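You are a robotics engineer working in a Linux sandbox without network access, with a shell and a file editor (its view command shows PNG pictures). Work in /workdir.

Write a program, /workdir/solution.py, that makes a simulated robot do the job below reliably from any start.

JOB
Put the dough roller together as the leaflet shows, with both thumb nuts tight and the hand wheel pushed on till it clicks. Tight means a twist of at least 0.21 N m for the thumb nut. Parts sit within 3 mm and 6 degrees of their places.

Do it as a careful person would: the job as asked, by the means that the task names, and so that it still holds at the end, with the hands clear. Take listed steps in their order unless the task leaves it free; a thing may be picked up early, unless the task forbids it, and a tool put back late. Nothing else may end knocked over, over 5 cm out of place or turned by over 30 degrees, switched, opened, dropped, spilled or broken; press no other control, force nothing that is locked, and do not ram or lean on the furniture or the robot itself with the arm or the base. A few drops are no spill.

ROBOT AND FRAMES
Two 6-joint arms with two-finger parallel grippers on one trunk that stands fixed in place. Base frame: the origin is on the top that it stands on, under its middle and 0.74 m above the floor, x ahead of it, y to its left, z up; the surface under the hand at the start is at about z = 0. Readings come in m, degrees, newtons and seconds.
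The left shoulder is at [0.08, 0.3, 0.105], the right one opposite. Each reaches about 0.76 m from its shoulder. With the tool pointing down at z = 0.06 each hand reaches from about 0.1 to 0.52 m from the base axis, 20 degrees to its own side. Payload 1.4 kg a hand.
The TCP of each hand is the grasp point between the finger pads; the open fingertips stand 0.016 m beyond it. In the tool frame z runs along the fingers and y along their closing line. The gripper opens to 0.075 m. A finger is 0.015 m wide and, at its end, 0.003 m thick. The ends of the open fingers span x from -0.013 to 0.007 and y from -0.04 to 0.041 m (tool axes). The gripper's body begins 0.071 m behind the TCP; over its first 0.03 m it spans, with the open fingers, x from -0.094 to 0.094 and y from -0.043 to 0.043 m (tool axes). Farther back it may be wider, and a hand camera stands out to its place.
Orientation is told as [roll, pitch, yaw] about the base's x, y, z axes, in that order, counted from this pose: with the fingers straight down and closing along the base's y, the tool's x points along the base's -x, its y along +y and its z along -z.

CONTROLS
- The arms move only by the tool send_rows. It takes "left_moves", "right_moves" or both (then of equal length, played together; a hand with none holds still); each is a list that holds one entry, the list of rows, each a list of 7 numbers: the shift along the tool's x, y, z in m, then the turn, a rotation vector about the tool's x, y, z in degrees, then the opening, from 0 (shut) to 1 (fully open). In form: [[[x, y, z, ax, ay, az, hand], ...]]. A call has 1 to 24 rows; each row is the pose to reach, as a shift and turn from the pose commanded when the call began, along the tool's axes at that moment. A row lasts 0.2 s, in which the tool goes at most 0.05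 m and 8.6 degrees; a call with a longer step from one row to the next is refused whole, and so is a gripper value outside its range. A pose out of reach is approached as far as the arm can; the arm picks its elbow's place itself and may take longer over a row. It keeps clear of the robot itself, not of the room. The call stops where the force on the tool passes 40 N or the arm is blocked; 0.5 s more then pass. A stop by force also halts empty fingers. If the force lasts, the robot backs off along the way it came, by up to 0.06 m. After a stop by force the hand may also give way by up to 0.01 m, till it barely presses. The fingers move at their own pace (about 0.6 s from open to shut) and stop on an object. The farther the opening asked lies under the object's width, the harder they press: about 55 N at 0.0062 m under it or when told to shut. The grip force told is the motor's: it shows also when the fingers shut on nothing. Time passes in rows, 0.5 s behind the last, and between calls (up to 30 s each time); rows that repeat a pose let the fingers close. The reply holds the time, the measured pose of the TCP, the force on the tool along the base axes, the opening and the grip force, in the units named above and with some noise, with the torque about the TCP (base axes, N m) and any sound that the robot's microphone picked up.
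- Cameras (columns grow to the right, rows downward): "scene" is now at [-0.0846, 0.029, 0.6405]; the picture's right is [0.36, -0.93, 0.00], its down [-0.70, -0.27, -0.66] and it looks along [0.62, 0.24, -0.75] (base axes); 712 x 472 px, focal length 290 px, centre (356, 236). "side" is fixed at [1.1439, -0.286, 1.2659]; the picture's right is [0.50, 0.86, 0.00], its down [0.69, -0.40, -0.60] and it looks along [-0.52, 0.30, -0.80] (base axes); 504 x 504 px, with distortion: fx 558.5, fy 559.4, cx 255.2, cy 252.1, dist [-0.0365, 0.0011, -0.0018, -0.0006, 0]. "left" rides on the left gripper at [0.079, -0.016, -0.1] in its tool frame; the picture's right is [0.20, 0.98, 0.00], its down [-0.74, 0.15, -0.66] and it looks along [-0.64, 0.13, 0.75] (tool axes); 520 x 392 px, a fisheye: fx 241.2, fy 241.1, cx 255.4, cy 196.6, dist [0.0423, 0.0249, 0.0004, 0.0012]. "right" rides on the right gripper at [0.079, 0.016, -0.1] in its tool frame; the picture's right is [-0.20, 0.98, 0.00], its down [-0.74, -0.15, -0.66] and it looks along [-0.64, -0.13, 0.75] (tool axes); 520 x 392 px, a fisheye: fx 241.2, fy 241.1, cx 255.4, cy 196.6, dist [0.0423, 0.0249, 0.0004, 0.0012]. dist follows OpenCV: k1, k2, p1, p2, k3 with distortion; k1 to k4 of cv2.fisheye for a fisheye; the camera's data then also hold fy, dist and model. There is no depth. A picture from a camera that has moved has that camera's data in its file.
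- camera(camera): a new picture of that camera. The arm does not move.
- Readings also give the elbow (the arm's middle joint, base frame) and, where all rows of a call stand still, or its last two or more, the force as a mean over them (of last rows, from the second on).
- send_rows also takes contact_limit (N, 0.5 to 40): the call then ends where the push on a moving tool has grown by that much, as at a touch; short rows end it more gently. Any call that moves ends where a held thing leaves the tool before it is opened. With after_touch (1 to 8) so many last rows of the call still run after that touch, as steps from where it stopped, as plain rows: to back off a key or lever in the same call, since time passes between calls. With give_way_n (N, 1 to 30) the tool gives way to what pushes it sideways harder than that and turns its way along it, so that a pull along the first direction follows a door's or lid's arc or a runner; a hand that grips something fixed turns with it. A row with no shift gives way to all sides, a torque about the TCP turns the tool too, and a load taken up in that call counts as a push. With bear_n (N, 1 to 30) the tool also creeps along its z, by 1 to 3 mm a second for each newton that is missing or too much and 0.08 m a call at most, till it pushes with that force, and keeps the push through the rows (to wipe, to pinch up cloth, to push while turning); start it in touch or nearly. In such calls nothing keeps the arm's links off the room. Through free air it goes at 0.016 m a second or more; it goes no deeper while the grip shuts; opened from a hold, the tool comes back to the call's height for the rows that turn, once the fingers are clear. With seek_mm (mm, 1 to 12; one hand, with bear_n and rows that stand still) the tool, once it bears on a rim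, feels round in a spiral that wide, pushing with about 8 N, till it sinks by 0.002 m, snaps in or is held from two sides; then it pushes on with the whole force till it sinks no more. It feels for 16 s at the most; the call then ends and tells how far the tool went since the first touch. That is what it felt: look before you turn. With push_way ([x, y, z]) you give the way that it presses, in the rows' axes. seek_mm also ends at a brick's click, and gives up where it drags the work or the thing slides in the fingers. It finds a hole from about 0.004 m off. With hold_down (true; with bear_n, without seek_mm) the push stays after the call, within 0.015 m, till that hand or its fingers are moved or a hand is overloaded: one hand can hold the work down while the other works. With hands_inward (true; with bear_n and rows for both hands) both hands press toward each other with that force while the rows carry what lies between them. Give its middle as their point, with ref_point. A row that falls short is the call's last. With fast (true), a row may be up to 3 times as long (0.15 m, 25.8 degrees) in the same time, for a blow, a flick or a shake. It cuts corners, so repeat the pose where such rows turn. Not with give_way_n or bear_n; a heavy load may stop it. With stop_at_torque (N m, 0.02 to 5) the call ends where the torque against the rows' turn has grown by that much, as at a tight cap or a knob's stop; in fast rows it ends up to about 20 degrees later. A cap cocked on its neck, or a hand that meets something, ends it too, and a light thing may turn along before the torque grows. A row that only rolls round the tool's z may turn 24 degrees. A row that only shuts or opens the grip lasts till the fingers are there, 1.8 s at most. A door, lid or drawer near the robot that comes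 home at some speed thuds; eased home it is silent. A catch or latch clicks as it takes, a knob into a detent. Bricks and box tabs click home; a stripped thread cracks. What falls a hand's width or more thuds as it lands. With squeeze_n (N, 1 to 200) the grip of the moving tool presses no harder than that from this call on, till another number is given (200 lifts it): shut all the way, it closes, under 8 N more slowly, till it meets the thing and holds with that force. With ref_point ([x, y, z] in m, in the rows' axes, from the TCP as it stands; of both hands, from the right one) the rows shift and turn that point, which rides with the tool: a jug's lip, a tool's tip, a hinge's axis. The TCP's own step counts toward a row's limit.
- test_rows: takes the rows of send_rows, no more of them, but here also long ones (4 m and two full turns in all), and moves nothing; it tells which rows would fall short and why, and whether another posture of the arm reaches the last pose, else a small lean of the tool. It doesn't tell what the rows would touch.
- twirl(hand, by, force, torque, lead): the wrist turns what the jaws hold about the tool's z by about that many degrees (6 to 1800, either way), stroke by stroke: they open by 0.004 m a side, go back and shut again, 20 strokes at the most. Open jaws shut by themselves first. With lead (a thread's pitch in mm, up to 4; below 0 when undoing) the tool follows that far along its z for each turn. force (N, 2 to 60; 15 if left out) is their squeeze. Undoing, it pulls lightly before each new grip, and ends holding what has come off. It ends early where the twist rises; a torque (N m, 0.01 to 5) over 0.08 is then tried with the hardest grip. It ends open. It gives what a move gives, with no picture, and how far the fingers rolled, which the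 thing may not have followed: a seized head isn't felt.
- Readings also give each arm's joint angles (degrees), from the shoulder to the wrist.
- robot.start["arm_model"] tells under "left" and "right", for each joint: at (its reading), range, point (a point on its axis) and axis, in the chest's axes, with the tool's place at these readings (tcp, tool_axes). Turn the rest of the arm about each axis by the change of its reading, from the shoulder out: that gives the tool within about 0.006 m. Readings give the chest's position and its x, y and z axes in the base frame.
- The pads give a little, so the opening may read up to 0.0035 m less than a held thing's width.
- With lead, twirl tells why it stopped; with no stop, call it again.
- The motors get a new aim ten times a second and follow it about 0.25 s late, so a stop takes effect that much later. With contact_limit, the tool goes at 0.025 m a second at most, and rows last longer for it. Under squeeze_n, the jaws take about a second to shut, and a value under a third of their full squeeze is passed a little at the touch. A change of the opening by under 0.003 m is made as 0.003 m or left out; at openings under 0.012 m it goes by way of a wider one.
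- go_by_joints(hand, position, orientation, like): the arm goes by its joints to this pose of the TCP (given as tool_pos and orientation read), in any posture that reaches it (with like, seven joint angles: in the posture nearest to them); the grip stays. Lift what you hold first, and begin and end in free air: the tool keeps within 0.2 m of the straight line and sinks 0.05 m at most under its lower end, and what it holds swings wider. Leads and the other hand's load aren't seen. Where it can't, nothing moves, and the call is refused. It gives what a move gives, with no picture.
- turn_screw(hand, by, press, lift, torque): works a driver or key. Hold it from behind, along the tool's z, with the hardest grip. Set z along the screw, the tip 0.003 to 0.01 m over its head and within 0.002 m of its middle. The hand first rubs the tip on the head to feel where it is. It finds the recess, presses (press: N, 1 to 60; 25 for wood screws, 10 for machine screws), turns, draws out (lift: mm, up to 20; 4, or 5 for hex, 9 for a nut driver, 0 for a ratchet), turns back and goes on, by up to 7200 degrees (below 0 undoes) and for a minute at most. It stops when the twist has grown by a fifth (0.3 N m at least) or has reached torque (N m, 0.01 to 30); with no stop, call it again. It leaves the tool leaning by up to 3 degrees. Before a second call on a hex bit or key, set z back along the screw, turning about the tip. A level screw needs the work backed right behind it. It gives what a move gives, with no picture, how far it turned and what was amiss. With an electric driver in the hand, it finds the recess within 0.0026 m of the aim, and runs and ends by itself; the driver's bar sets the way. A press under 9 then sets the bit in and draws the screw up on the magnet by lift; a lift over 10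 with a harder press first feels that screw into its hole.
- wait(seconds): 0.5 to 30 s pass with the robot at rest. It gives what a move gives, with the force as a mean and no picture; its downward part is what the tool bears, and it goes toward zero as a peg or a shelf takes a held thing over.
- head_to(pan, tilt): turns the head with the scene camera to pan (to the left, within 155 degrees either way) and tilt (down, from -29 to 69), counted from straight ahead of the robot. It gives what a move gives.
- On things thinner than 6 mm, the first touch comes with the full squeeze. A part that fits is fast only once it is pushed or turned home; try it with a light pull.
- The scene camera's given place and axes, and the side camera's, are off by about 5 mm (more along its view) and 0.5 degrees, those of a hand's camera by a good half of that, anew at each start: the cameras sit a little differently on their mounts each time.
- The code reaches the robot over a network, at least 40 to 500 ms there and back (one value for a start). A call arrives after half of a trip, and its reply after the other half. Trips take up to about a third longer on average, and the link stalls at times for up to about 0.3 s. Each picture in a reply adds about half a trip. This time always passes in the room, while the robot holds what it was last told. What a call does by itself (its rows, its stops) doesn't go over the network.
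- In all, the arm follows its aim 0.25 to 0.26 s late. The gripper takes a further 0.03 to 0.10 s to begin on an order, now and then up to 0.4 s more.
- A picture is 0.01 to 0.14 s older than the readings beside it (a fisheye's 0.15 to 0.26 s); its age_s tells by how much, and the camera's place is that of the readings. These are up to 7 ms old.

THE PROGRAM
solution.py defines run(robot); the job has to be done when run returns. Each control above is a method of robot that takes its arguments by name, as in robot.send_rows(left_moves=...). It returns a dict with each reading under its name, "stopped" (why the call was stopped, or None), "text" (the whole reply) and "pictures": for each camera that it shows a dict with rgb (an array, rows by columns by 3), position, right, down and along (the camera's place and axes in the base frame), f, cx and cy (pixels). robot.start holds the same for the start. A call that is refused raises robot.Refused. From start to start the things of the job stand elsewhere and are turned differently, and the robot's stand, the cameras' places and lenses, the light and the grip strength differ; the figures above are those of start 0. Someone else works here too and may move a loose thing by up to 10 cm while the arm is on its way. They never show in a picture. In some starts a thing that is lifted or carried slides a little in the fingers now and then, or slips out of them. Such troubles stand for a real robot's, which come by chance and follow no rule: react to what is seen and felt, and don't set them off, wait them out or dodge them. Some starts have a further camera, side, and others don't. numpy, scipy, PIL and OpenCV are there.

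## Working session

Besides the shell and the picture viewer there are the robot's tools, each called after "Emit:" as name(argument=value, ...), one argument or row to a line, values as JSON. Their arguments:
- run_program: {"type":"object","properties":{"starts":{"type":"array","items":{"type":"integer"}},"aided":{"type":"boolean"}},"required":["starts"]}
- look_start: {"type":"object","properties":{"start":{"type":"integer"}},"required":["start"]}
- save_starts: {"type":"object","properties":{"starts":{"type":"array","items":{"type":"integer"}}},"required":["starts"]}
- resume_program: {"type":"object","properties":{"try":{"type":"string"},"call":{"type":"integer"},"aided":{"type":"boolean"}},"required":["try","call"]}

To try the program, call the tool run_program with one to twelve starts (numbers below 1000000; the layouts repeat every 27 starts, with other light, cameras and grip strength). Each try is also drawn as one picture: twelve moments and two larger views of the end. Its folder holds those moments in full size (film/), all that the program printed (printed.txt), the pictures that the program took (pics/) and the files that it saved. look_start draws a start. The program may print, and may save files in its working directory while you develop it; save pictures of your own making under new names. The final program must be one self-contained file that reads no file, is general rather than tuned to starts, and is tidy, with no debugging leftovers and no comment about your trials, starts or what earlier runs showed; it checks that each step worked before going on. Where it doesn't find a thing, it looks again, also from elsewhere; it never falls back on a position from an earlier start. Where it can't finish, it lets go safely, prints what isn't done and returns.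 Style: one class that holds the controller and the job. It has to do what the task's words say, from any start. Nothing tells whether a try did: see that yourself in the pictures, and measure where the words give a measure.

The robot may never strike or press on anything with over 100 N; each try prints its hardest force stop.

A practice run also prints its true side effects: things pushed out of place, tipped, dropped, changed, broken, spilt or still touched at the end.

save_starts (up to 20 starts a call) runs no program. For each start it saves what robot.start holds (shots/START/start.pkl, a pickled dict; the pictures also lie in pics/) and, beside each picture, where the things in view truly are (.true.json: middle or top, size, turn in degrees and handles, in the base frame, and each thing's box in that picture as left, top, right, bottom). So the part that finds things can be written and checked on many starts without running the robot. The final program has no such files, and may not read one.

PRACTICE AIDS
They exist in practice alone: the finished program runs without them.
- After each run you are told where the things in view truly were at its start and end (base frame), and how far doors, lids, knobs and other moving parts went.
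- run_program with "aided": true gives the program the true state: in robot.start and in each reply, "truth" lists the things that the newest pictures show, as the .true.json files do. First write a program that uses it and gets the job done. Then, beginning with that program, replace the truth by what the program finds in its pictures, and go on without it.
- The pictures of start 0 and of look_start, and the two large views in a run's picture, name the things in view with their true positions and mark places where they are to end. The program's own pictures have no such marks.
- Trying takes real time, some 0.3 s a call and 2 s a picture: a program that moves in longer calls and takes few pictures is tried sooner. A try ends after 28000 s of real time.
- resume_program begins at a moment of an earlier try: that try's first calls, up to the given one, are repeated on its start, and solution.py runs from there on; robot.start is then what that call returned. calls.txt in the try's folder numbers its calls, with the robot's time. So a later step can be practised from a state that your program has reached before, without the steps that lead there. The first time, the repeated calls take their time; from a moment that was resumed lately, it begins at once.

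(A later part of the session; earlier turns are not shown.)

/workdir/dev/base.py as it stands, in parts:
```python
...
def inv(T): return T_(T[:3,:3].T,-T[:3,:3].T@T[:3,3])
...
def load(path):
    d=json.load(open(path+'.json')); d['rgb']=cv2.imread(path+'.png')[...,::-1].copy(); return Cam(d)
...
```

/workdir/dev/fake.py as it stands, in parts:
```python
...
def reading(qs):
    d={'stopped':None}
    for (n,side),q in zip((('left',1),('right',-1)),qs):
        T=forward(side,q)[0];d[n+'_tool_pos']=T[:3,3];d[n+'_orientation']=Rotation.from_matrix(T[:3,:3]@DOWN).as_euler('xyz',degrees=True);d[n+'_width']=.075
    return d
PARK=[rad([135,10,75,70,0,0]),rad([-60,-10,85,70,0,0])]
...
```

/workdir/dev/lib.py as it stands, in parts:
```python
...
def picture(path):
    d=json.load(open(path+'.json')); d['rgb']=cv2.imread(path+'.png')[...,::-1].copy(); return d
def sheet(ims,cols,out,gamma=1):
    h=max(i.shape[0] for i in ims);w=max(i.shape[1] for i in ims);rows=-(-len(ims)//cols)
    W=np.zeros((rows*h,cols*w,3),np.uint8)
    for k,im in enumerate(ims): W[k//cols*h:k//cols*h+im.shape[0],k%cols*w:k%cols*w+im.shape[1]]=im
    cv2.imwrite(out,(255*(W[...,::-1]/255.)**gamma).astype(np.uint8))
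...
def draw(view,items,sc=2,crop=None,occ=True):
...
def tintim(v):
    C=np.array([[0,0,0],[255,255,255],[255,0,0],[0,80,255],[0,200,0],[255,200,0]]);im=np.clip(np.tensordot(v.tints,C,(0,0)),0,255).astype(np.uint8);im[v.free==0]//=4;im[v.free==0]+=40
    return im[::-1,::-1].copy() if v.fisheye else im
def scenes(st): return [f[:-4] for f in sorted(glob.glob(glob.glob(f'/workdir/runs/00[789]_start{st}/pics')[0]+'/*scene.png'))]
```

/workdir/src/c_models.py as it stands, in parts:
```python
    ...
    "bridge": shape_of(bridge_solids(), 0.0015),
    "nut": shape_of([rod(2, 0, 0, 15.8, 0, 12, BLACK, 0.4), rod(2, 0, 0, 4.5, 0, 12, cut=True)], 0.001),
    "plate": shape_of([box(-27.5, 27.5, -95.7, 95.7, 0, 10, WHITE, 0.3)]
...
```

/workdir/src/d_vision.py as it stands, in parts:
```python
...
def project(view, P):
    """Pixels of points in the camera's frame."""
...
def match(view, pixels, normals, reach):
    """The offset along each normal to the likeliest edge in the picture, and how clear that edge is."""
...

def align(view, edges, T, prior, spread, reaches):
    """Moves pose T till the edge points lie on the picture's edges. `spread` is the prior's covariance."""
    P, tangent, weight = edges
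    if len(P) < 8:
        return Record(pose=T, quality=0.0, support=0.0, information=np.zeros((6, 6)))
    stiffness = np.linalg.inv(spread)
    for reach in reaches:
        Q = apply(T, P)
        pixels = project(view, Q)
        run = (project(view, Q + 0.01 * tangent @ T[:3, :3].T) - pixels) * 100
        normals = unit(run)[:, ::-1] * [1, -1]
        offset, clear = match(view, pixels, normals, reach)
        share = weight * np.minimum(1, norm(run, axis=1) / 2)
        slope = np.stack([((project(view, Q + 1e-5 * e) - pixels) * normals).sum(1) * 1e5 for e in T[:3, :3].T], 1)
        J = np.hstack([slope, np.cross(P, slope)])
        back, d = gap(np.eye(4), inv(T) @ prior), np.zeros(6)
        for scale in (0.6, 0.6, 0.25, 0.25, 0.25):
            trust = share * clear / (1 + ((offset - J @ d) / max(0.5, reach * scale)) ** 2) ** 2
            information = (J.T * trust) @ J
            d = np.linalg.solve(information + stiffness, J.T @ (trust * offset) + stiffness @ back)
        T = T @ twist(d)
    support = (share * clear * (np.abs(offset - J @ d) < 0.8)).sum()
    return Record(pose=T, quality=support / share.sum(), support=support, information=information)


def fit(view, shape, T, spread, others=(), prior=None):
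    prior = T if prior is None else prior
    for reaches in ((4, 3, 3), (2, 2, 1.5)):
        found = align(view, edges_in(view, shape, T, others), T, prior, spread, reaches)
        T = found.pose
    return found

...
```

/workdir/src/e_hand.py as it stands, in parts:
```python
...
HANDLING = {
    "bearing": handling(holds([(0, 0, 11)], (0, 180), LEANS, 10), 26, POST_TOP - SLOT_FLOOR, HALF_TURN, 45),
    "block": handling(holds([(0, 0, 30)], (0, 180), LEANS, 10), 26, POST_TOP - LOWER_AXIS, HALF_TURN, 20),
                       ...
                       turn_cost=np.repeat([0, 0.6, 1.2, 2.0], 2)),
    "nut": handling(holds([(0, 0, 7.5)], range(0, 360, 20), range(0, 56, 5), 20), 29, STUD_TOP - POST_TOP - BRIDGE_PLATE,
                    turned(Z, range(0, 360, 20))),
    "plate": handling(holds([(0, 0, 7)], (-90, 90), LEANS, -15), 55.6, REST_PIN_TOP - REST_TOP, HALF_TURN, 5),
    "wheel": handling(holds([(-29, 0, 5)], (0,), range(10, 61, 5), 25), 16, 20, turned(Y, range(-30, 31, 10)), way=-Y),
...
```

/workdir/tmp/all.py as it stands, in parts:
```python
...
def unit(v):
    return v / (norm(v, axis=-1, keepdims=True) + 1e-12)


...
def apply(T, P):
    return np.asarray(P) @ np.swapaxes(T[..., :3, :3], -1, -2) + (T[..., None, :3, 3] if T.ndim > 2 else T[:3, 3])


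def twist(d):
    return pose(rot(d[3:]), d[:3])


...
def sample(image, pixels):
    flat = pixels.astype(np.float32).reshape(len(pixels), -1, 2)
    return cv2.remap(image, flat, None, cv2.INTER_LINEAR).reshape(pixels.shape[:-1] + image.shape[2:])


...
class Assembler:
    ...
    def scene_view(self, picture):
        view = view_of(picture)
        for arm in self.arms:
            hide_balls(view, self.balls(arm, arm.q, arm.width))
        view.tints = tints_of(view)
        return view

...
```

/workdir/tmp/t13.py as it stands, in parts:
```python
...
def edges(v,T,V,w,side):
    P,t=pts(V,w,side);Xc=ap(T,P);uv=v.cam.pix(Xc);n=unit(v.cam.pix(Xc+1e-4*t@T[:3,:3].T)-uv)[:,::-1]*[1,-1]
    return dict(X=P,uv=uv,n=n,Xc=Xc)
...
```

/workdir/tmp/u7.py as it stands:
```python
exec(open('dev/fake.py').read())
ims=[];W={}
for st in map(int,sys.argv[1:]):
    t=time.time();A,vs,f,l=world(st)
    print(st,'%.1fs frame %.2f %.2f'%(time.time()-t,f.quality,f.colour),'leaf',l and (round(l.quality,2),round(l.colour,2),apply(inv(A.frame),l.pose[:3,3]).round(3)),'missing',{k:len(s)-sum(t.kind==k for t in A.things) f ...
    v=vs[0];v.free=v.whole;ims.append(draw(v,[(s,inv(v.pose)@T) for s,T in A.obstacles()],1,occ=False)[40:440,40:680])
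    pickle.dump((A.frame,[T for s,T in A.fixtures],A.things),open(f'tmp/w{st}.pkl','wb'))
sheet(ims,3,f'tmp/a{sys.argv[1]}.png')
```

```bash
cd /workdir; python3 - <<'E'
s=open('src/c_models.py').read()
s=s.replace("rod(2, 0, 0, 15.8, 0, 12, BLACK, 0.4), rod(2, 0, 0, 4.5, 0, 12, cut=True)","rod(2, 0, 0, 16.1, 0, 11.6, BLACK, 0.4), rod(2, 0, 0, 4.6, 0, 11.6, cut=True)")
open('src/c_models.py','w').write(s)
s=open('src/e_hand.py').read()
s=s.replace("range(0, 56, 5), 20), 29,","range(0, 56, 5), 20), 32,").replace("LEANS, -15), 55.6,","LEANS, -15), 55,").replace("LEANS, 10), 26,","LEANS, 10), 25.4,")
open('src/e_hand.py','w').write(s)
s=open('src/d_vision.py').read()
a=s.index("def align");b=s.index("def fit")
s=s[:a]+'''def align(view, edges, T, prior, spread, reaches):
    """Moves pose T till the edge points lie on the picture's edges. `spread` is the prior's covariance.

    A seventh unknown lets the outline swell by a fraction of a pixel, as blur makes it do."""
    P, tangent, weight = edges
    if len(P) < 8:
        return Record(pose=T, quality=0.0, support=0.0, information=np.zeros((6, 6)))
    stiffness = np.eye(7) / 0.2 ** 2
    stiffness[:6, :6] = np.linalg.inv(spread)
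    for reach in reaches:
        Q = apply(T, P)
        pixels = project(view, Q)
        run = (project(view, Q + 0.01 * tangent @ T[:3, :3].T) - pixels) * 100
        normals = unit(run)[:, ::-1] * [1, -1]
        offset, clear = match(view, pixels, normals, reach)
        share = weight * np.minimum(1, norm(run, axis=1) / 2)
        slope = np.stack([((project(view, Q + 1e-5 * e) - pixels) * normals).sum(1) * 1e5 for e in T[:3, :3].T], 1)
        swell = (slope * (P - P.mean(0))).sum(1)
        J = np.column_stack([slope, np.cross(P, slope), unit(swell) * np.sqrt(len(P))])
        back, d = np.r_[gap(np.eye(4), inv(T) @ prior), 0], np.zeros(7)
        for scale in (0.6, 0.6, 0.25, 0.25, 0.25):
            trust = share * clear / (1 + ((offset - J @ d) / max(0.5, reach * scale)) ** 2) ** 2
            H = (J.T * trust) @ J
            d = np.linalg.solve(H + stiffness, J.T @ (trust * offset) + stiffness @ back)
        T = T @ twist(d[:6])
    support = (share * clear * (np.abs(offset - J @ d) < 0.8)).sum()
    return Record(pose=T, quality=support / share.sum(), support=support,
                  information=H[:6, :6] - np.outer(H[6, :6], H[6, :6]) / (H[6, 6] + stiffness[6, 6]))


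'''+s[b:]
open('src/d_vision.py','w').write(s)
E
export OMP_NUM_THREADS=1 OPENBLAS_NUM_THREADS=1; python3 tmp/u7.py 0 1 2 3 4 5 6 7 8 18 19 20 21 > tmp/o1 2>&1 & python3 tmp/u7.py 9 10 11 12 13 14 15 16 17 22 23 24 25 26 >tmp/o2 2>&1; wait; cat tmp/o1 tmp/o2 | sed 's/leaf.*missing//'
```

```text
0 5.4s frame 0.83 0.83  {}
1 4.9s frame 0.83 0.82  {}
2 7.4s frame 0.84 0.75  {'drive roller': 1, 'upper roller': 1, 'bridge': 1}
3 5.9s frame 0.85 0.81  {'bearing': 1, 'cap': -1}
4 4.3s frame 0.86 0.81  {}
5 7.3s frame 0.85 0.74  {'bearing': 1, 'drive roller': 1, 'cap': -1, 'bridge': 1}
6 7.8s frame 0.82 0.73  {'wheel': 1}
7 4.9s frame 0.83 0.84  {'drive roller': 1, 'upper roller': -1}
8 4.5s frame 0.83 0.75  {'bearing': 1, 'cap': -1}
18 4.8s frame 0.82 0.86  {'bearing': 1, 'drive roller': -1, 'upper roller': 1, 'cap': -1}
19 5.4s frame 0.84 0.70  {'cap': 1}
20 5.2s frame 0.80 0.80  {}
21 4.2s frame 0.85 0.88  {'drive roller': 1, 'upper roller': -1}
9 6.2s frame 0.86 0.80  {'drive roller': -1, 'upper roller': 1}
10 5.4s frame 0.81 0.82  {'nut': 1}
11 5.5s frame 0.86 0.76  {'bearing': 1, 'drive roller': -1, 'upper roller': 1, 'cap': -1, 'bridge': 1}
12 5.7s frame 0.85 0.81  {'bearing': 2, 'drive roller': -1, 'upper roller': 1, 'cap': -2, 'bridge': 1}
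13 4.3s frame 0.85 0.86  {'bearing': 1, 'cap': -1}
14 4.6s frame 0.84 0.77  {'drive roller': -1, 'upper roller': 1}
15 6.0s frame 0.83 0.75  {}
16 6.0s frame 0.81 0.75  {'bearing': 1, 'drive roller': 1, 'upper roller': -1}
17 7.0s frame 0.84 0.75  {'cap': 1}
22 5.7s frame 0.84 0.90  {'bearing': 1, 'cap': -1}
23 4.2s frame 0.85 0.81  {'bearing': 1, 'cap': -1}
24 4.5s frame 0.86 0.84  {'bearing': 1, 'drive roller': 1, 'upper roller': -1, 'cap': -1}
25 5.5s frame 0.80 0.79  {'drive roller': 1, 'upper roller': -1}
26 4.9s frame 0.89 0.79  {'bearing': 1, 'drive roller': 1, 'upper roller': -1, 'cap': -1}
```

```bash
cd /workdir; cat > tmp/u12.py <<'E'
exec(open('dev/fake.py').read())
for st in range(27):
    A=Assembler(Record(start=reading(PARK)));fr,fx,th=pickle.load(open(f'tmp/w{st}.pkl','rb'))
    v=A.scene_view(picture(scenes(st)[-2]));out=[[],[]]
    for t in th:
        s=np.linspace(-1,1,21)[:,None]
        if 'roller' in t.kind: P=np.stack([s*[.013,0,0]+[0,y,0] for y in(-.144,-.148,-.152)],1);k=0
        elif t.kind in('bearing','cap'): P=np.stack([s*[.0095,0,0]+[0,y,.02] for y in(-.004,0,.004)],1);k=1
        else: continue
        px=project(v,apply(inv(v.pose)@t.pose,P));c=sample(v.colour,px).mean(1)
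        out[k].append('%.2f'%(norm(np.ptp(c,axis=0))/(c[:,0].mean()+25)) if sample(v.free,px).min()>0 else ' -- ')
    print(st,sorted(out[0]),sorted(out[1]))
E
python3 tmp/u12.py
```

```text
0 [' -- ', '0.51'] ['0.04', '0.05', '0.46', '0.51']
1 ['0.12', '0.95'] ['0.04', '0.07', '0.53', '0.65']
2 [] ['0.03', '0.03', '0.62', '0.63']
3 ['0.07', '1.07'] ['0.02', '0.07', '0.54', '0.75']
4 ['0.09', '0.41'] ['0.02', '0.07', '0.87', '0.95']
5 [' -- '] ['0.02', '0.04', '0.57', '0.59']
6 ['0.08', '0.70'] ['0.08', '0.12', '0.37', '0.84']
7 ['0.15', '1.03'] ['0.04', '0.05', '0.78', '0.78']
8 ['0.09', '0.99'] ['0.06', '0.09', '0.89', '0.96']
9 ['0.38', '0.47'] ['0.03', '0.06', '0.57', '0.67']
10 ['0.10', '0.98'] ['0.05', '0.08', '0.44', '0.69']
11 ['0.28', '0.69'] ['0.04', '0.04', '0.44', '0.82']
12 ['0.54', '0.62'] ['0.05', '0.09', '1.06', '1.09']
13 ['0.09', '1.12'] ['0.02', '0.03', '0.55', '0.82']
14 [' -- ', '0.61'] ['0.05', '0.05', '0.58', '0.67']
15 ['0.06', '0.89'] ['0.05', '0.05', '0.44', '0.47']
16 [' -- ', '0.05'] ['0.06', '0.08', '0.80']
17 ['0.05', '0.78'] ['0.02', '0.04', '0.83']
18 ['0.37', '1.11'] ['0.03', '0.08', '0.61', '0.91']
19 ['0.08', '0.94'] ['0.03', '0.70', '0.73']
20 ['0.07', '0.98'] ['0.02', '0.02', '0.62', '0.69']
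21 ['0.08', '0.99'] ['0.05', '0.06', '0.76', '1.07']
22 [' -- ', ' -- '] ['0.02', '0.09', '0.50', '0.91']
23 ['0.08', '1.00'] ['0.04', '0.07', '0.54', '0.56']
24 [' -- ', ' -- '] ['0.02', '0.02', '0.93', '0.99']
25 ['0.04', '1.11'] ['0.05', '0.09', '0.46', '0.82']
26 ['0.12', '1.20'] ['0.03', '0.06', '0.67', '0.90']
```

```bash
cd /workdir; cat > tmp/u13.py <<'E'
exec(open('dev/fake.py').read())
ims=[]
for st in (9,11,12,18,2,22):
    A=Assembler(Record(start=reading(PARK)));fr,fx,th=pickle.load(open(f'tmp/w{st}.pkl','rb'))
    v=A.scene_view(picture(scenes(st)[-2]));im=draw(v,[(SHAPES[t.kind],inv(v.pose)@t.pose) for t in th if 'roller' in t.kind],3,occ=False)
    ims+=[im[250:850,150:850],cv2.resize(tintim(v),None,fx=3,fy=3)[250:850,150:850]]
sheet(ims,4,'tmp/a.png')
E
python3 tmp/u13.py
```

```text
(no output)
```

View /workdir/tmp/a.png

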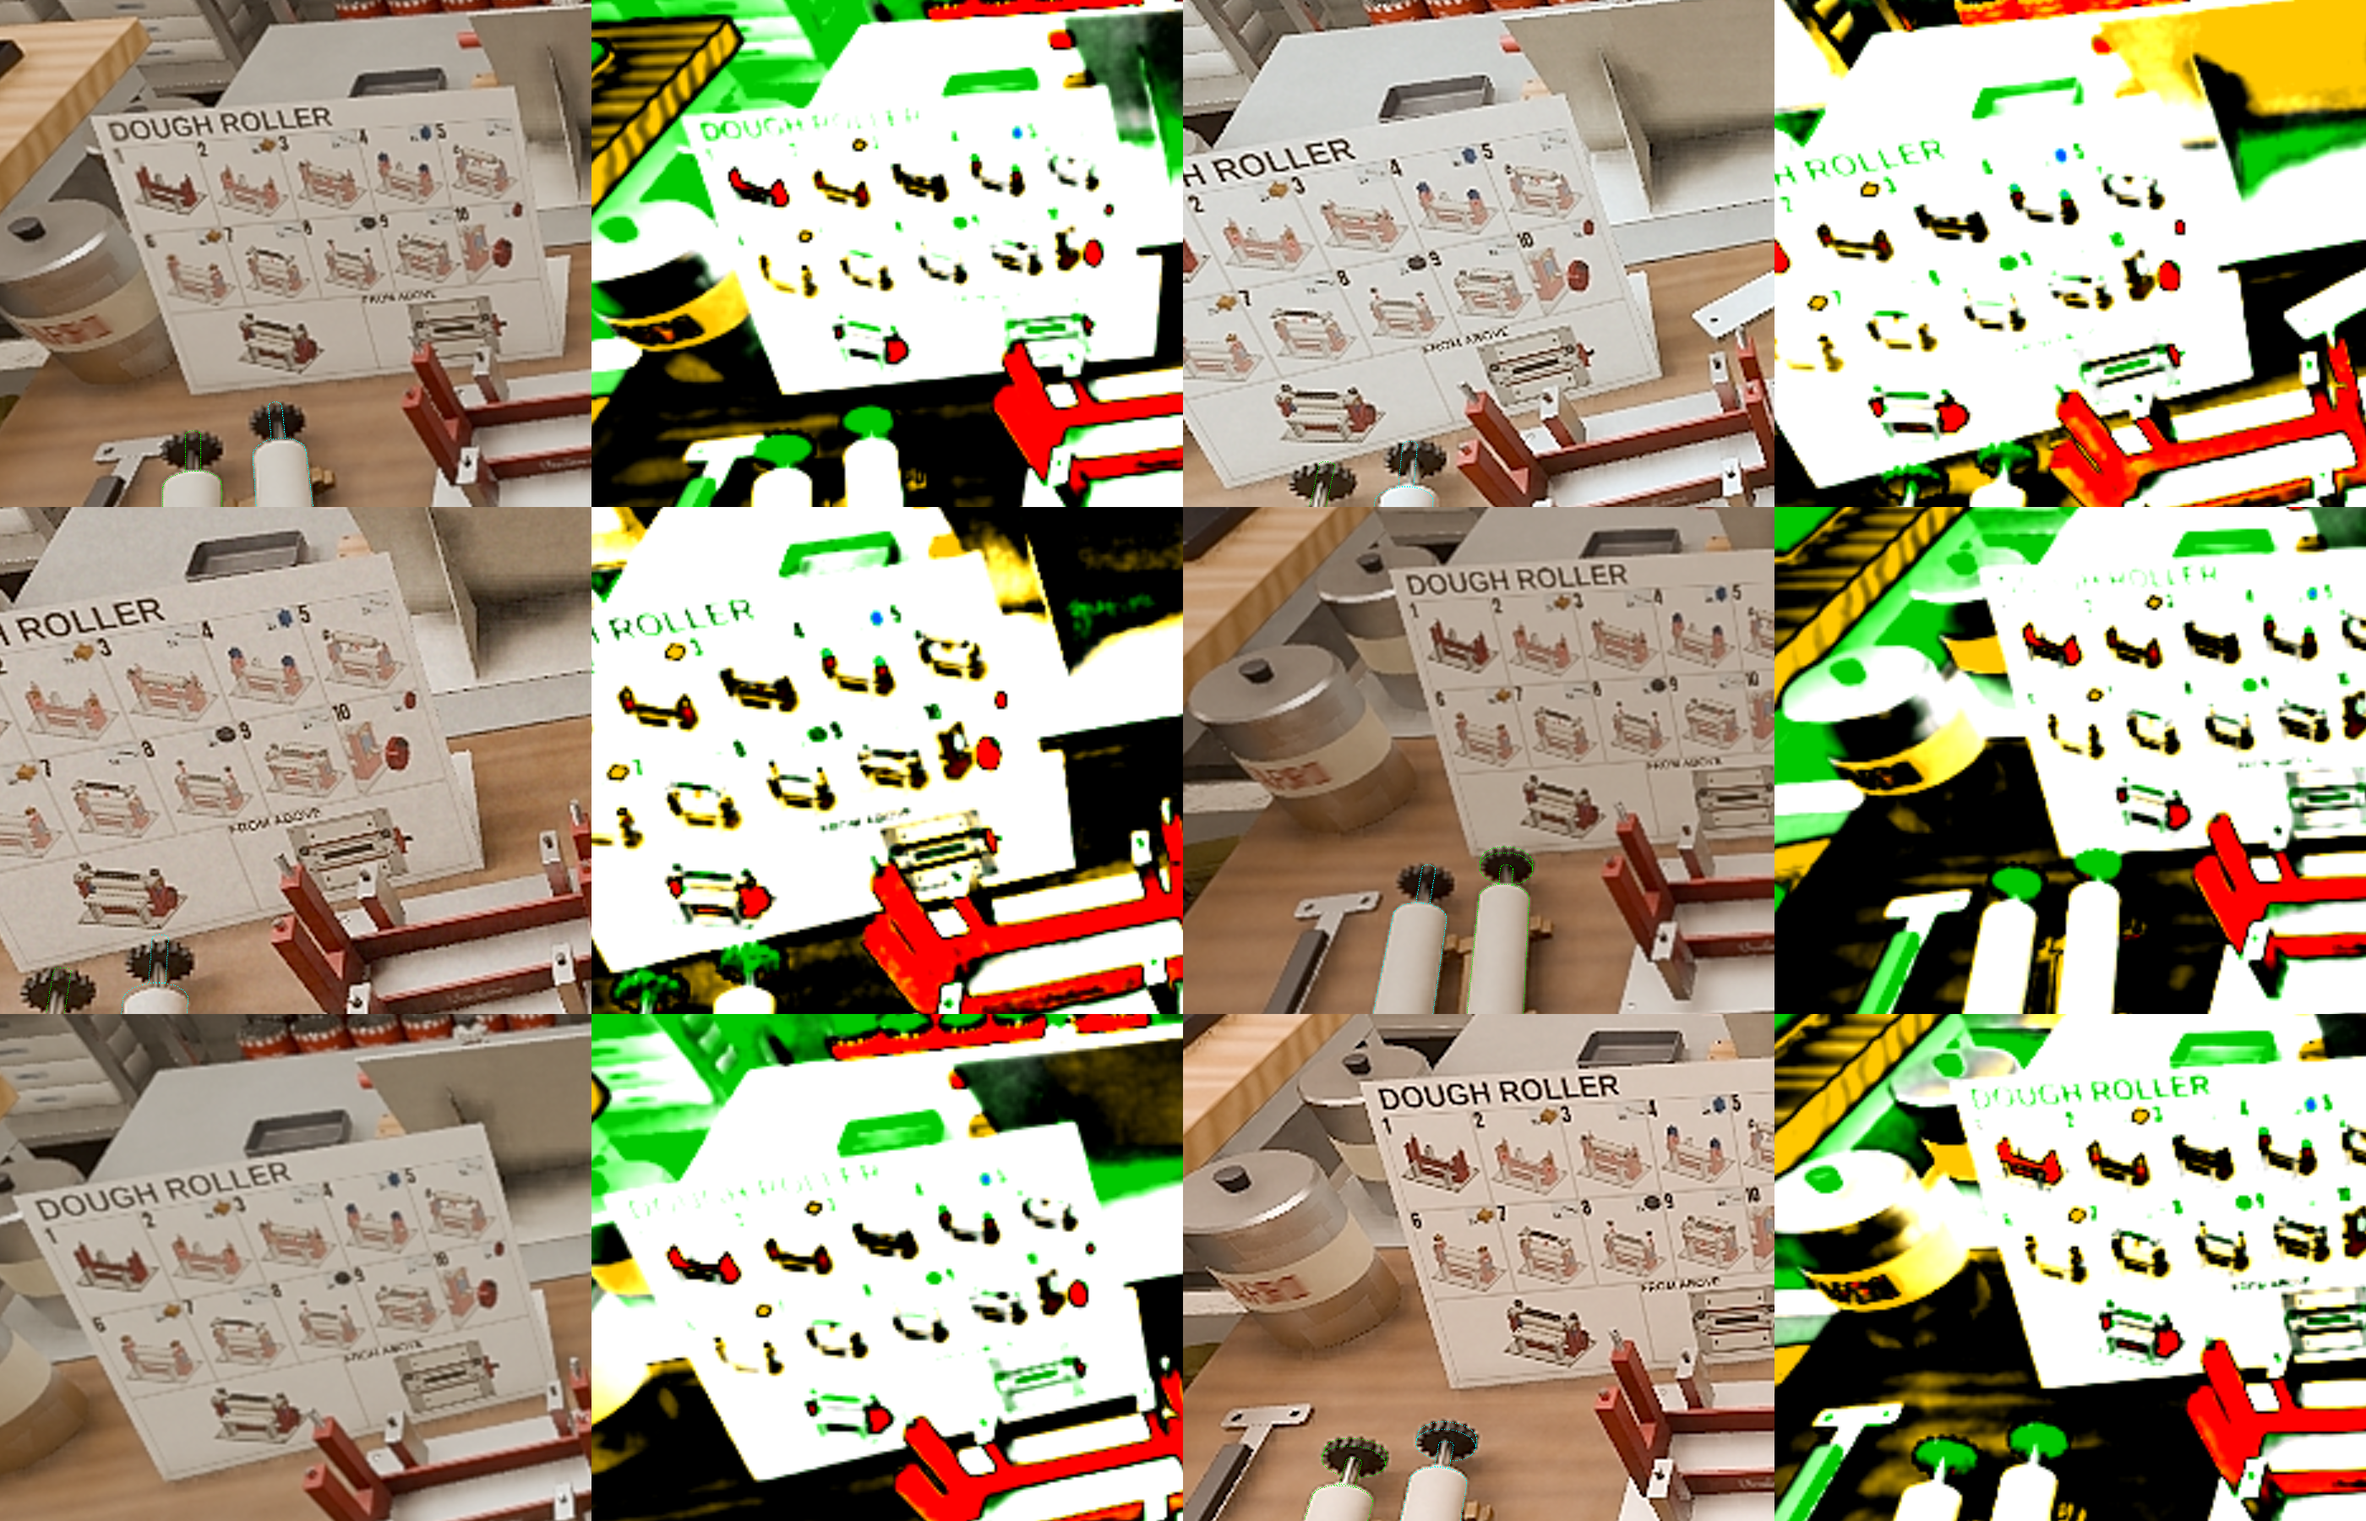

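```bash
cd /workdir; wc -l src/*.py; cat src/a_geom.py src/b_shape.py src/c_models.py
```

```text
  135 src/a_geom.py
  134 src/b_shape.py
   76 src/c_models.py
  264 src/d_vision.py
   91 src/e_hand.py
  261 src/f_control.py
  161 src/g_job.py
 1122 total
"""Puts the dough roller together as its leaflet shows.

Every part is found by fitting its edge model to a picture. The hand's camera sees the held
part and the frame together, so a part is lined up by sight and then let down by feel.
Lengths are in metres and angles in radians, except in the models, which are in millimetres.
"""
from itertools import product
from types import SimpleNamespace as Record

import cv2
import numpy as np
from scipy.spatial.transform import Rotation

rad, norm = np.radians, np.linalg.norm
X, Y, Z = AXES = np.eye(3)
DOWN = np.diag([-1.0, 1.0, -1.0])


# ---------------------------------------------------------------- poses

def unit(v):
    return v / (norm(v, axis=-1, keepdims=True) + 1e-12)


def rot(vector):
    return Rotation.from_rotvec(np.array(vector, float)).as_matrix()


def rotvec(R):
    return Rotation.from_matrix(np.array(R, float)).as_rotvec()


def pose(R=AXES, p=(0, 0, 0)):
    T = np.zeros(np.broadcast_shapes(np.shape(R)[:-2], np.shape(p)[:-1]) + (4, 4))
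    T[..., :3, :3], T[..., :3, 3], T[..., 3, 3] = R, p, 1
    return T


def shift(p):
    return pose(AXES, p)


def planar(x, y, yaw, z=0.0):
    return pose(rot(np.multiply.outer(yaw, Z)), np.stack(np.broadcast_arrays(x, y, z), -1))


def inv(T):
    R = np.swapaxes(T[..., :3, :3], -1, -2)
    return pose(R, -(R @ T[..., :3, 3:])[..., 0])


def apply(T, P):
    return np.asarray(P) @ np.swapaxes(T[..., :3, :3], -1, -2) + (T[..., None, :3, 3] if T.ndim > 2 else T[:3, 3])


def twist(d):
    return pose(rot(d[3:]), d[:3])


def gap(A, B):
    """The shift and turn from pose A to pose B, along the outer axes."""
    return np.concatenate([B[..., :3, 3] - A[..., :3, 3],
                           rotvec(B[..., :3, :3] @ np.swapaxes(A[..., :3, :3], -1, -2))], -1)


def between(A, B, count):
    d = np.outer(np.arange(1, count + 1) / count, gap(A, B))
    return pose(rot(d[:, 3:]) @ A[:3, :3], A[:3, 3] + d[:, :3])


def yaw_of(T):
    return np.arctan2(T[..., 1, 0] - T[..., 0, 1], T[..., 0, 0] + T[..., 1, 1])


def wrap(angle, period=2 * np.pi):
    return (angle + period / 2) % period - period / 2


# ---------------------------------------------------------------- the arm's kinematics
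# Joints: heading, shoulder, elbow, wrist pitch, wrist yaw, roll. `side` is 1 on the left, -1 on the right.

UPPER, FORE, CRANK, WRIST = 0.264, np.hypot(0.245, 0.06), np.arctan2(0.06, 0.245), 0.074
SHOULDER = np.array([0.02, 0.105])
TOOL = np.array([0.044, 0.0, 0.1663])
LOW, HIGH = rad([-148, -88, 17, -88, -88, -118]), rad([148, 118, 175, 88, 88, 118])


def arm_base(side):
    return np.array([0.06, 0.3 * side, 0.0])


def forward(side, q):
    """The tool's pose, a point on each joint's axis, and these axes."""
    q = np.asarray(q, float)
    zero = 0 * q[..., 0]
    out = np.stack([np.cos(q[..., 0]), np.sin(q[..., 0]), zero], -1)
    across = np.cross(Z, out)
    pitch = np.cumsum(q[..., 1:4], -1)[..., None]
    points = [arm_base(side) + 0 * out, arm_base(side) + SHOULDER[0] * out + SHOULDER[1] * Z]
    for length, angle in zip((UPPER, FORE, WRIST), np.moveaxis(pitch, -2, 0) - np.reshape([0, CRANK, 0], (3,) + (1,) * q.ndim)):
        link = np.sin(angle) * out + np.cos(angle) * Z
        points.append(points[-1] + length * link)
    hinge = np.cross(link, across)
    yaw, roll = q[..., 4:5], q[..., 5:6]
    z = np.cos(yaw) * link + np.sin(yaw) * across
    x = np.sin(roll) * np.cross(hinge, z) - np.cos(roll) * hinge
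    R = np.stack([x, np.cross(z, x), z], -1)
    return (pose(R, points[-1] + R @ TOOL), np.stack(points + points[-1:], -2),
            np.stack([Z + 0 * out, across, across, across, hinge, z], -2))


def jacobian(side, q, point=None):
    T, points, axes = forward(side, q)
    return np.vstack([np.cross(axes, (T[:3, 3] if point is None else point) - points).T, axes.T])


def inverse(side, T):
    """Joint angles for tool poses; NaN beyond the arm's length."""
    x, z = T[..., :3, 0], T[..., :3, 2]
    w = T[..., :3, 3] - T[..., :3, :3] @ TOOL - arm_base(side)
    heading = np.arctan2(w[..., 1], w[..., 0])
    out = unit(w * [1, 1, 0])
    across = np.cross(Z, out)
    pitch = np.pi - np.arctan2((z * out).sum(-1), -z[..., 2])
    hinge = -np.cos(pitch)[..., None] * out + np.sin(pitch)[..., None] * Z
    roll = np.arctan2((x * np.cross(hinge, z)).sum(-1), -(x * hinge).sum(-1))
    r = (w * out).sum(-1) - SHOULDER[0] - WRIST * np.sin(pitch)
    h = w[..., 2] - SHOULDER[1] - WRIST * np.cos(pitch)
    cos = (r * r + h * h - UPPER ** 2 - FORE ** 2) / (2 * UPPER * FORE)
    bend = np.arccos(np.where(np.abs(cos) <= 1, cos, np.nan))
    shoulder = np.arctan2(r, h) - np.arctan2(FORE * np.sin(bend), UPPER + FORE * np.cos(bend))
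    return np.stack([heading, shoulder, bend + CRANK, wrap(pitch - shoulder - bend - CRANK),
                     np.arcsin(np.clip((z * across).sum(-1), -1, 1)), roll], -1)


# ---------------------------------------------------------------- solids and their edges

PLAIN, WHITE, RED, BLUE, BLACK, BRASS = range(6)


def box(x0, x1, y0, y1, z0, z1, tint=PLAIN, fillet=0.0, weight=1.0):
    a, b = np.array([x0, y0, z0]) / 1e3, np.array([x1, y1, z1]) / 1e3
    return Record(mid=(a + b) / 2, half=np.abs(b - a) / 2, axis=None, tint=tint, fillet=fillet / 1e3,
                  weight=weight, cut=False)


def rod(axis, u, v, radius, low, high, tint=PLAIN, weight=1.0, cut=False):
    """A cylinder along a coordinate axis; u and v are its other two coordinates."""
    return Record(mid=np.insert([u / 1e3, v / 1e3], axis, (low + high) / 2e3),
                  half=np.insert([radius / 1e3] * 2, axis, abs(high - low) / 2e3),
                  axis=axis, tint=tint, fillet=0.0, weight=weight, cut=cut)


def clearance(solid, P):
    """Signed distance of points from a solid."""
    d = np.abs(P - solid.mid)
    if solid.axis is None:
        d = d - solid.half
    else:
        k, i, j = solid.axis, (solid.axis + 1) % 3, (solid.axis + 2) % 3
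        d = np.stack([d[..., k] - solid.half[k], np.hypot(d[..., i], d[..., j]) - solid.half[i]], -1)
    return norm(np.maximum(d, 0), axis=-1) + np.minimum(d.max(-1), 0)


def distance(shape, P):
    d = np.min([clearance(s, P) for s in shape.solids], 0)
    for s in shape.cuts:
        d = np.maximum(d, -clearance(s, P))
    return d


def edge_samples(solid, step):
    """Rows of place, tangent, the two faces' normals, rounding radius, flank (of a rod) and weight."""
    mid, half, fillet, rows = solid.mid, solid.half, solid.fillet, []

    def spread(length):
        count = max(2, round(length / step))
        return (2 * np.arange(count)[:, None] + 1) / count - 1

    def add(P, tangent, first, second, radius, flank):
        rows.append(np.hstack([np.broadcast_to(a, (len(P), np.shape(a)[-1]))
                               for a in (P, tangent, first, second, [radius, flank, solid.weight])]))

    for k in range(3) if solid.axis is None else [solid.axis]:
        e, u, v = np.roll(AXES, -k, 0)
        along = mid + spread(2 * half[k]) * (half[k] - fillet) * e
        for a in (-1, 1):
            if solid.axis is None:
                for b in (-1, 1):
                    add(along + (a * u + b * v) * (half - fillet), e, a * u, b * v, fillet, 0)
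                continue
            radius = half @ u
            angle = np.pi * spread(max(2 * np.pi * radius, 10 * step))
            out = np.cos(angle) * u + np.sin(angle) * v
            add(mid + a * half * e + radius * out, np.cross(e, out), a * e, -out if solid.cut else out, 0, 0)
            if not solid.cut:
                add(along, e, u, v, radius, a)
    return np.vstack(rows)


def shape_of(parts, step=0.002):
    """A model: its solids, and points on the edges that remain when they are joined."""
    shape = Record(solids=[s for s in parts if not s.cut], cuts=[s for s in parts if s.cut], step=step, outlines={})
    rows = np.vstack([edge_samples(s, step) for s in parts if s.weight])
    first, second, radius, flank = rows[:, 6:9], rows[:, 9:12], rows[:, 12:13], rows[:, 13]
    corner = rows[:, :3] + radius * (first + second)
    filled = [distance(shape, corner + 1.5e-4 * (a * first + b * second)) < 0 for a, b in product((-1, 1), repeat=2)]
    rows = rows[(flank != 0) | filled[0] & (np.sum(filled, 0) % 2 == 1)]
    shape.P, shape.tangent, shape.first, shape.second = (rows[:, k:k + 3] for k in (0, 3, 6, 9))
    shape.radius, shape.flank, shape.weight = rows[:, 12:].T
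    shape.mid = np.array([s.mid for s in shape.solids])
    shape.half = np.array([s.half - 0.4 * s.fillet - 1e-4 for s in shape.solids])
    shape.round = np.array([(np.arange(3) != s.axis) & (s.axis is not None) for s in shape.solids])
    shape.tint = np.array([s.tint for s in shape.solids])
    low, high = (shape.mid - shape.half).min(0), (shape.mid + shape.half).max(0)
    shape.centre, shape.extent = (low + high) / 2, (high - low) / 2
    return shape


def ray_hits(shape, eye, rays):
    """How far along each ray (in its own length) it enters each solid; inf where it misses."""
    start, rays = eye - shape.mid, np.where(np.abs(rays) < 1e-9, 1e-9, rays)
    near, far = -np.inf, np.inf
    for k in range(3):
        middle, width = -start[:, k] / rays[:, k:k + 1], shape.half[:, k] / np.abs(rays[:, k:k + 1])
        near, far = np.maximum(near, middle - width), np.minimum(far, middle + width)
    rods = shape.round.any(1)
    if rods.any():
        plane, start = shape.round[rods], start[rods]
        a, b = rays ** 2 @ plane.T, rays @ (start * plane).T
        square = b * b - a * ((start ** 2 * plane).sum(1) - (shape.half[rods] * plane).max(1) ** 2)
        root = np.sqrt(np.maximum(square, 0))
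        near[:, rods] = np.where(square > 0, np.maximum(near[:, rods], (-b - root) / a), np.inf)
        far[:, rods] = np.minimum(far[:, rods], (root - b) / a)
    return np.where((near < far) & (far > 0), near, np.inf)


def seen_edges(shape, eye):
    """The edge points that the shape itself doesn't hide: index, place, outward direction."""
    sight = shape.P - eye
    faces = (shape.first * sight).sum(1) < 0, (shape.second * sight).sum(1) < 0
    out, ridge = unit(np.cross(shape.tangent, sight)), unit(shape.first + shape.second)
    out *= np.where(shape.flank != 0, shape.flank, np.sign((out * ridge).sum(1) + 1e-12))[:, None]
    rim = (faces[0] != faces[1]) | (shape.flank != 0)
    square = sight - shape.tangent * (sight * shape.tangent).sum(1, keepdims=True)
    near = np.minimum(shape.radius / norm(square, axis=1), 1)[:, None]
    P = shape.P + shape.radius[:, None] * np.where(rim[:, None], np.sqrt(1 - near ** 2) * out - near * unit(square), ridge)
    index = np.flatnonzero(faces[0] | rim)
    rays = P[index] - eye
    index = index[ray_hits(shape, eye, rays).min(1) > 1 - 6e-4 / norm(rays, axis=1)]
    return index, P[index], out[index]


def outline(shape, eye, count=80):
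    """Points where a coloured solid ends, seen from about there: place, outward direction, tint."""
    direction, level = np.round(4 * unit(eye - shape.centre)), round(2 * np.log2(norm(eye - shape.centre)))
    key = (*direction, level)
    if key not in shape.outlines:
        eye = shape.centre + unit(direction + 0.01) * 2 ** (level / 2)
        index, P, out = seen_edges(shape, eye)
        hits = [ray_hits(shape, eye, P + way * 0.002 * out - eye) for way in (-1, 1)]
        inner, outer = (np.where(np.isfinite(h.min(1)), shape.tint[h.argmin(1)], PLAIN) for h in hits)
        share = norm(np.cross(shape.tangent[index], unit(P - eye)), axis=1) * (inner != PLAIN) * (inner != outer)
        share = share / np.sqrt(np.bincount(inner, share)[inner] + 1e-9)
        pick = np.searchsorted(np.cumsum(share), (np.arange(count) + 0.5) / count * share.sum())
        shape.outlines[key] = np.column_stack([P, out, inner])[pick] if len(P) else np.zeros((count, 7))
    return shape.outlines[key]


# ---------------------------------------------------------------- the things, in millimetres
# Each is modelled as it sits in the roller: x away from the robot, y along the rollers to the gears, z up.

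CHEEK, STUD, PLATE_X, PLATE_Y = 116.0, 28.3, 68.0, 80.5
SLOT_FLOOR, POST_TOP, STUD_TOP, PIN_TOP, REST_TOP, REST_PIN_TOP = 47.0, 135.9, 159.2, 145.2, 75.6, 86.9
BRASS_HEIGHT, BLUE_HEIGHT, BRIDGE_PLATE = 20.0, 48.0, 6.0


def frame_solids():
    solids = [box(-104, 104, -140, 140, 0, 4, WHITE)]
    for s in (-1, 1):
        solids += [box(-39.6, 39.6, s * 108.1, s * 123.9, 4, SLOT_FLOOR, RED, 0.9),
                   box(s * 34.6, s * 39.9, -108.1, 108.1, 4, 37.1, RED, 0.5),
                   rod(2, STUD, s * CHEEK, 3.9, POST_TOP, STUD_TOP), rod(2, -STUD, s * CHEEK, 2.8, POST_TOP, PIN_TOP)]
        for r in (-1, 1):
            solids += [box(r * 15.7, r * 39.6, s * 108.1, s * 123.9, SLOT_FLOOR, POST_TOP, RED, 0.9),
                       box(r * 48.4, r * 88.5, s * 72.8, s * 88.4, 4, REST_TOP, PLAIN, 0.6),
                       rod(2, r * PLATE_X, s * PLATE_Y, 3, REST_TOP, REST_PIN_TOP)]
    return solids


def block_solids(height, tint, grooves):
    return ([box(-14.4, 14.4, -8.8, 8.8, 0, height, tint, 0.3)]
            + [box(-20.4, 20.4, s * 8.8, s * 12.7, 0, height, tint, 0.3) for s in (-1, 1)]
            + [rod(1, 0, z, 6.5, -12.7, 12.7, cut=True) for z in grooves])


def roller_solids(stub):
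    return [rod(1, 0, 0, 22.2, -90.1, 90.1, WHITE), rod(1, 0, 0, 13, -98.3, 98.3), rod(1, 0, 0, 5.9, -stub, 134),
            rod(1, 0, 0, 24.3, 134, 143, BLACK, 0.05)]


def bridge_solids():
    solids = [box(-11.2, 11.2, -104, 104, 5, 6, WHITE), box(-10.7, 10.7, -69.5, 69.5, 6, 19.9, BLACK, 0.7)]
    for s in (-1, 1):
        solids += [box(-40.4, 40.4, s * 104, s * 128.3, 5, 6, WHITE), box(-40.4, 40.4, s * 104, s * 128.3, 0, 4.5, weight=0)]
        solids += [rod(2, r * STUD, s * CHEEK, 4.4, 5, 6, cut=True) for r in (-1, 1)]
    return solids


SHAPES = {
    "frame": shape_of(frame_solids()),
    "bearing": shape_of(block_solids(BRASS_HEIGHT, BRASS, [BRASS_HEIGHT]), 0.001),
    "cap": shape_of(block_solids(BRASS_HEIGHT, BRASS, [0]), 0.001),
    "block": shape_of(block_solids(BLUE_HEIGHT, BLUE, [0, BLUE_HEIGHT]), 0.001),
    "drive roller": shape_of(roller_solids(160)),
    "upper roller": shape_of(roller_solids(134.5)),
    "bridge": shape_of(bridge_solids(), 0.0015),
    "nut": shape_of([rod(2, 0, 0, 16.1, 0, 11.6, BLACK, 0.4), rod(2, 0, 0, 4.6, 0, 11.6, cut=True)], 0.001),
    "plate": shape_of([box(-27.5, 27.5, -95.7, 95.7, 0, 10, WHITE, 0.3)]
                      + [rod(2, 0, s * PLATE_Y, 4.5, 0, 10, cut=True) for s in (-1, 1)], 0.0015),
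    "wheel": shape_of([rod(1, 0, 0, 42, -8, 8, RED), rod(1, 0, 0, 16, -9, 9, RED), rod(1, 0, 0, 7.3, -9, 9, cut=True),
                       rod(1, 0, 33.5, 8, -37, -8, BLACK, 0.3)] + [rod(1, 0, 0, 33.9, s * 7, s * 8, cut=True) for s in (-1, 1)], 0.0015),
    "leaflet": shape_of([box(0, 3, -212, 212, 0, 303, WHITE)], 0.006),
}

# How each thing stands at the start, above its place on the table.
RESTS = {kind: np.eye(4) for kind in SHAPES} | {
    "drive roller": shift(0.033 * Z), "upper roller": shift(0.033 * Z), "wheel": shift(0.0505 * Z),
    "leaflet": pose(rot(rad(30) * Y))}

# The turn about the upright after which a thing looks the same, or within which it is sought.
PERIODS = {"nut": 0.1, "bearing": np.pi, "cap": np.pi, "block": np.pi, "plate": np.pi, "bridge": np.pi,
           "frame": np.pi, "leaflet": np.pi}

# The left hand's camera in the tool frame, and its fingers' outlines from their inner faces. The right is mirrored.
MOUNT = pose(Rotation.from_matrix([[0.20282, -0.73845, -0.64308], [0.97922, 0.15315, 0.13296],
                                   [0.0003, -0.65669, 0.75416]]).as_matrix(), [0.07905, -0.0161, -0.1001])
FINGERS = np.array([
    [[5.6, 24.3, -68.0], [7.1, 22.7, -49.3], [7.1, 7.1, -12.4], [7.3, 2.5, 12.9],
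     [-4.0, 0.3, 15.3], [-19.7, 0.5, -2.1], [-45.7, 2.0, -33.2], [-80.0, 2.0, -68.0]],
    [[6.6, -25.0, -61.5], [6.8, -24.9, -54.4], [6.6, -7.4, -12.3], [7.1, -2.8, 11.7],
     [-3.0, 0.2, 14.4], [-20.8, -0.3, -2.9], [-51.7, -1.9, -46.6], [-80.0, -2.0, -68.0]]]) / 1e3
FULL_OPENING = 0.075
```

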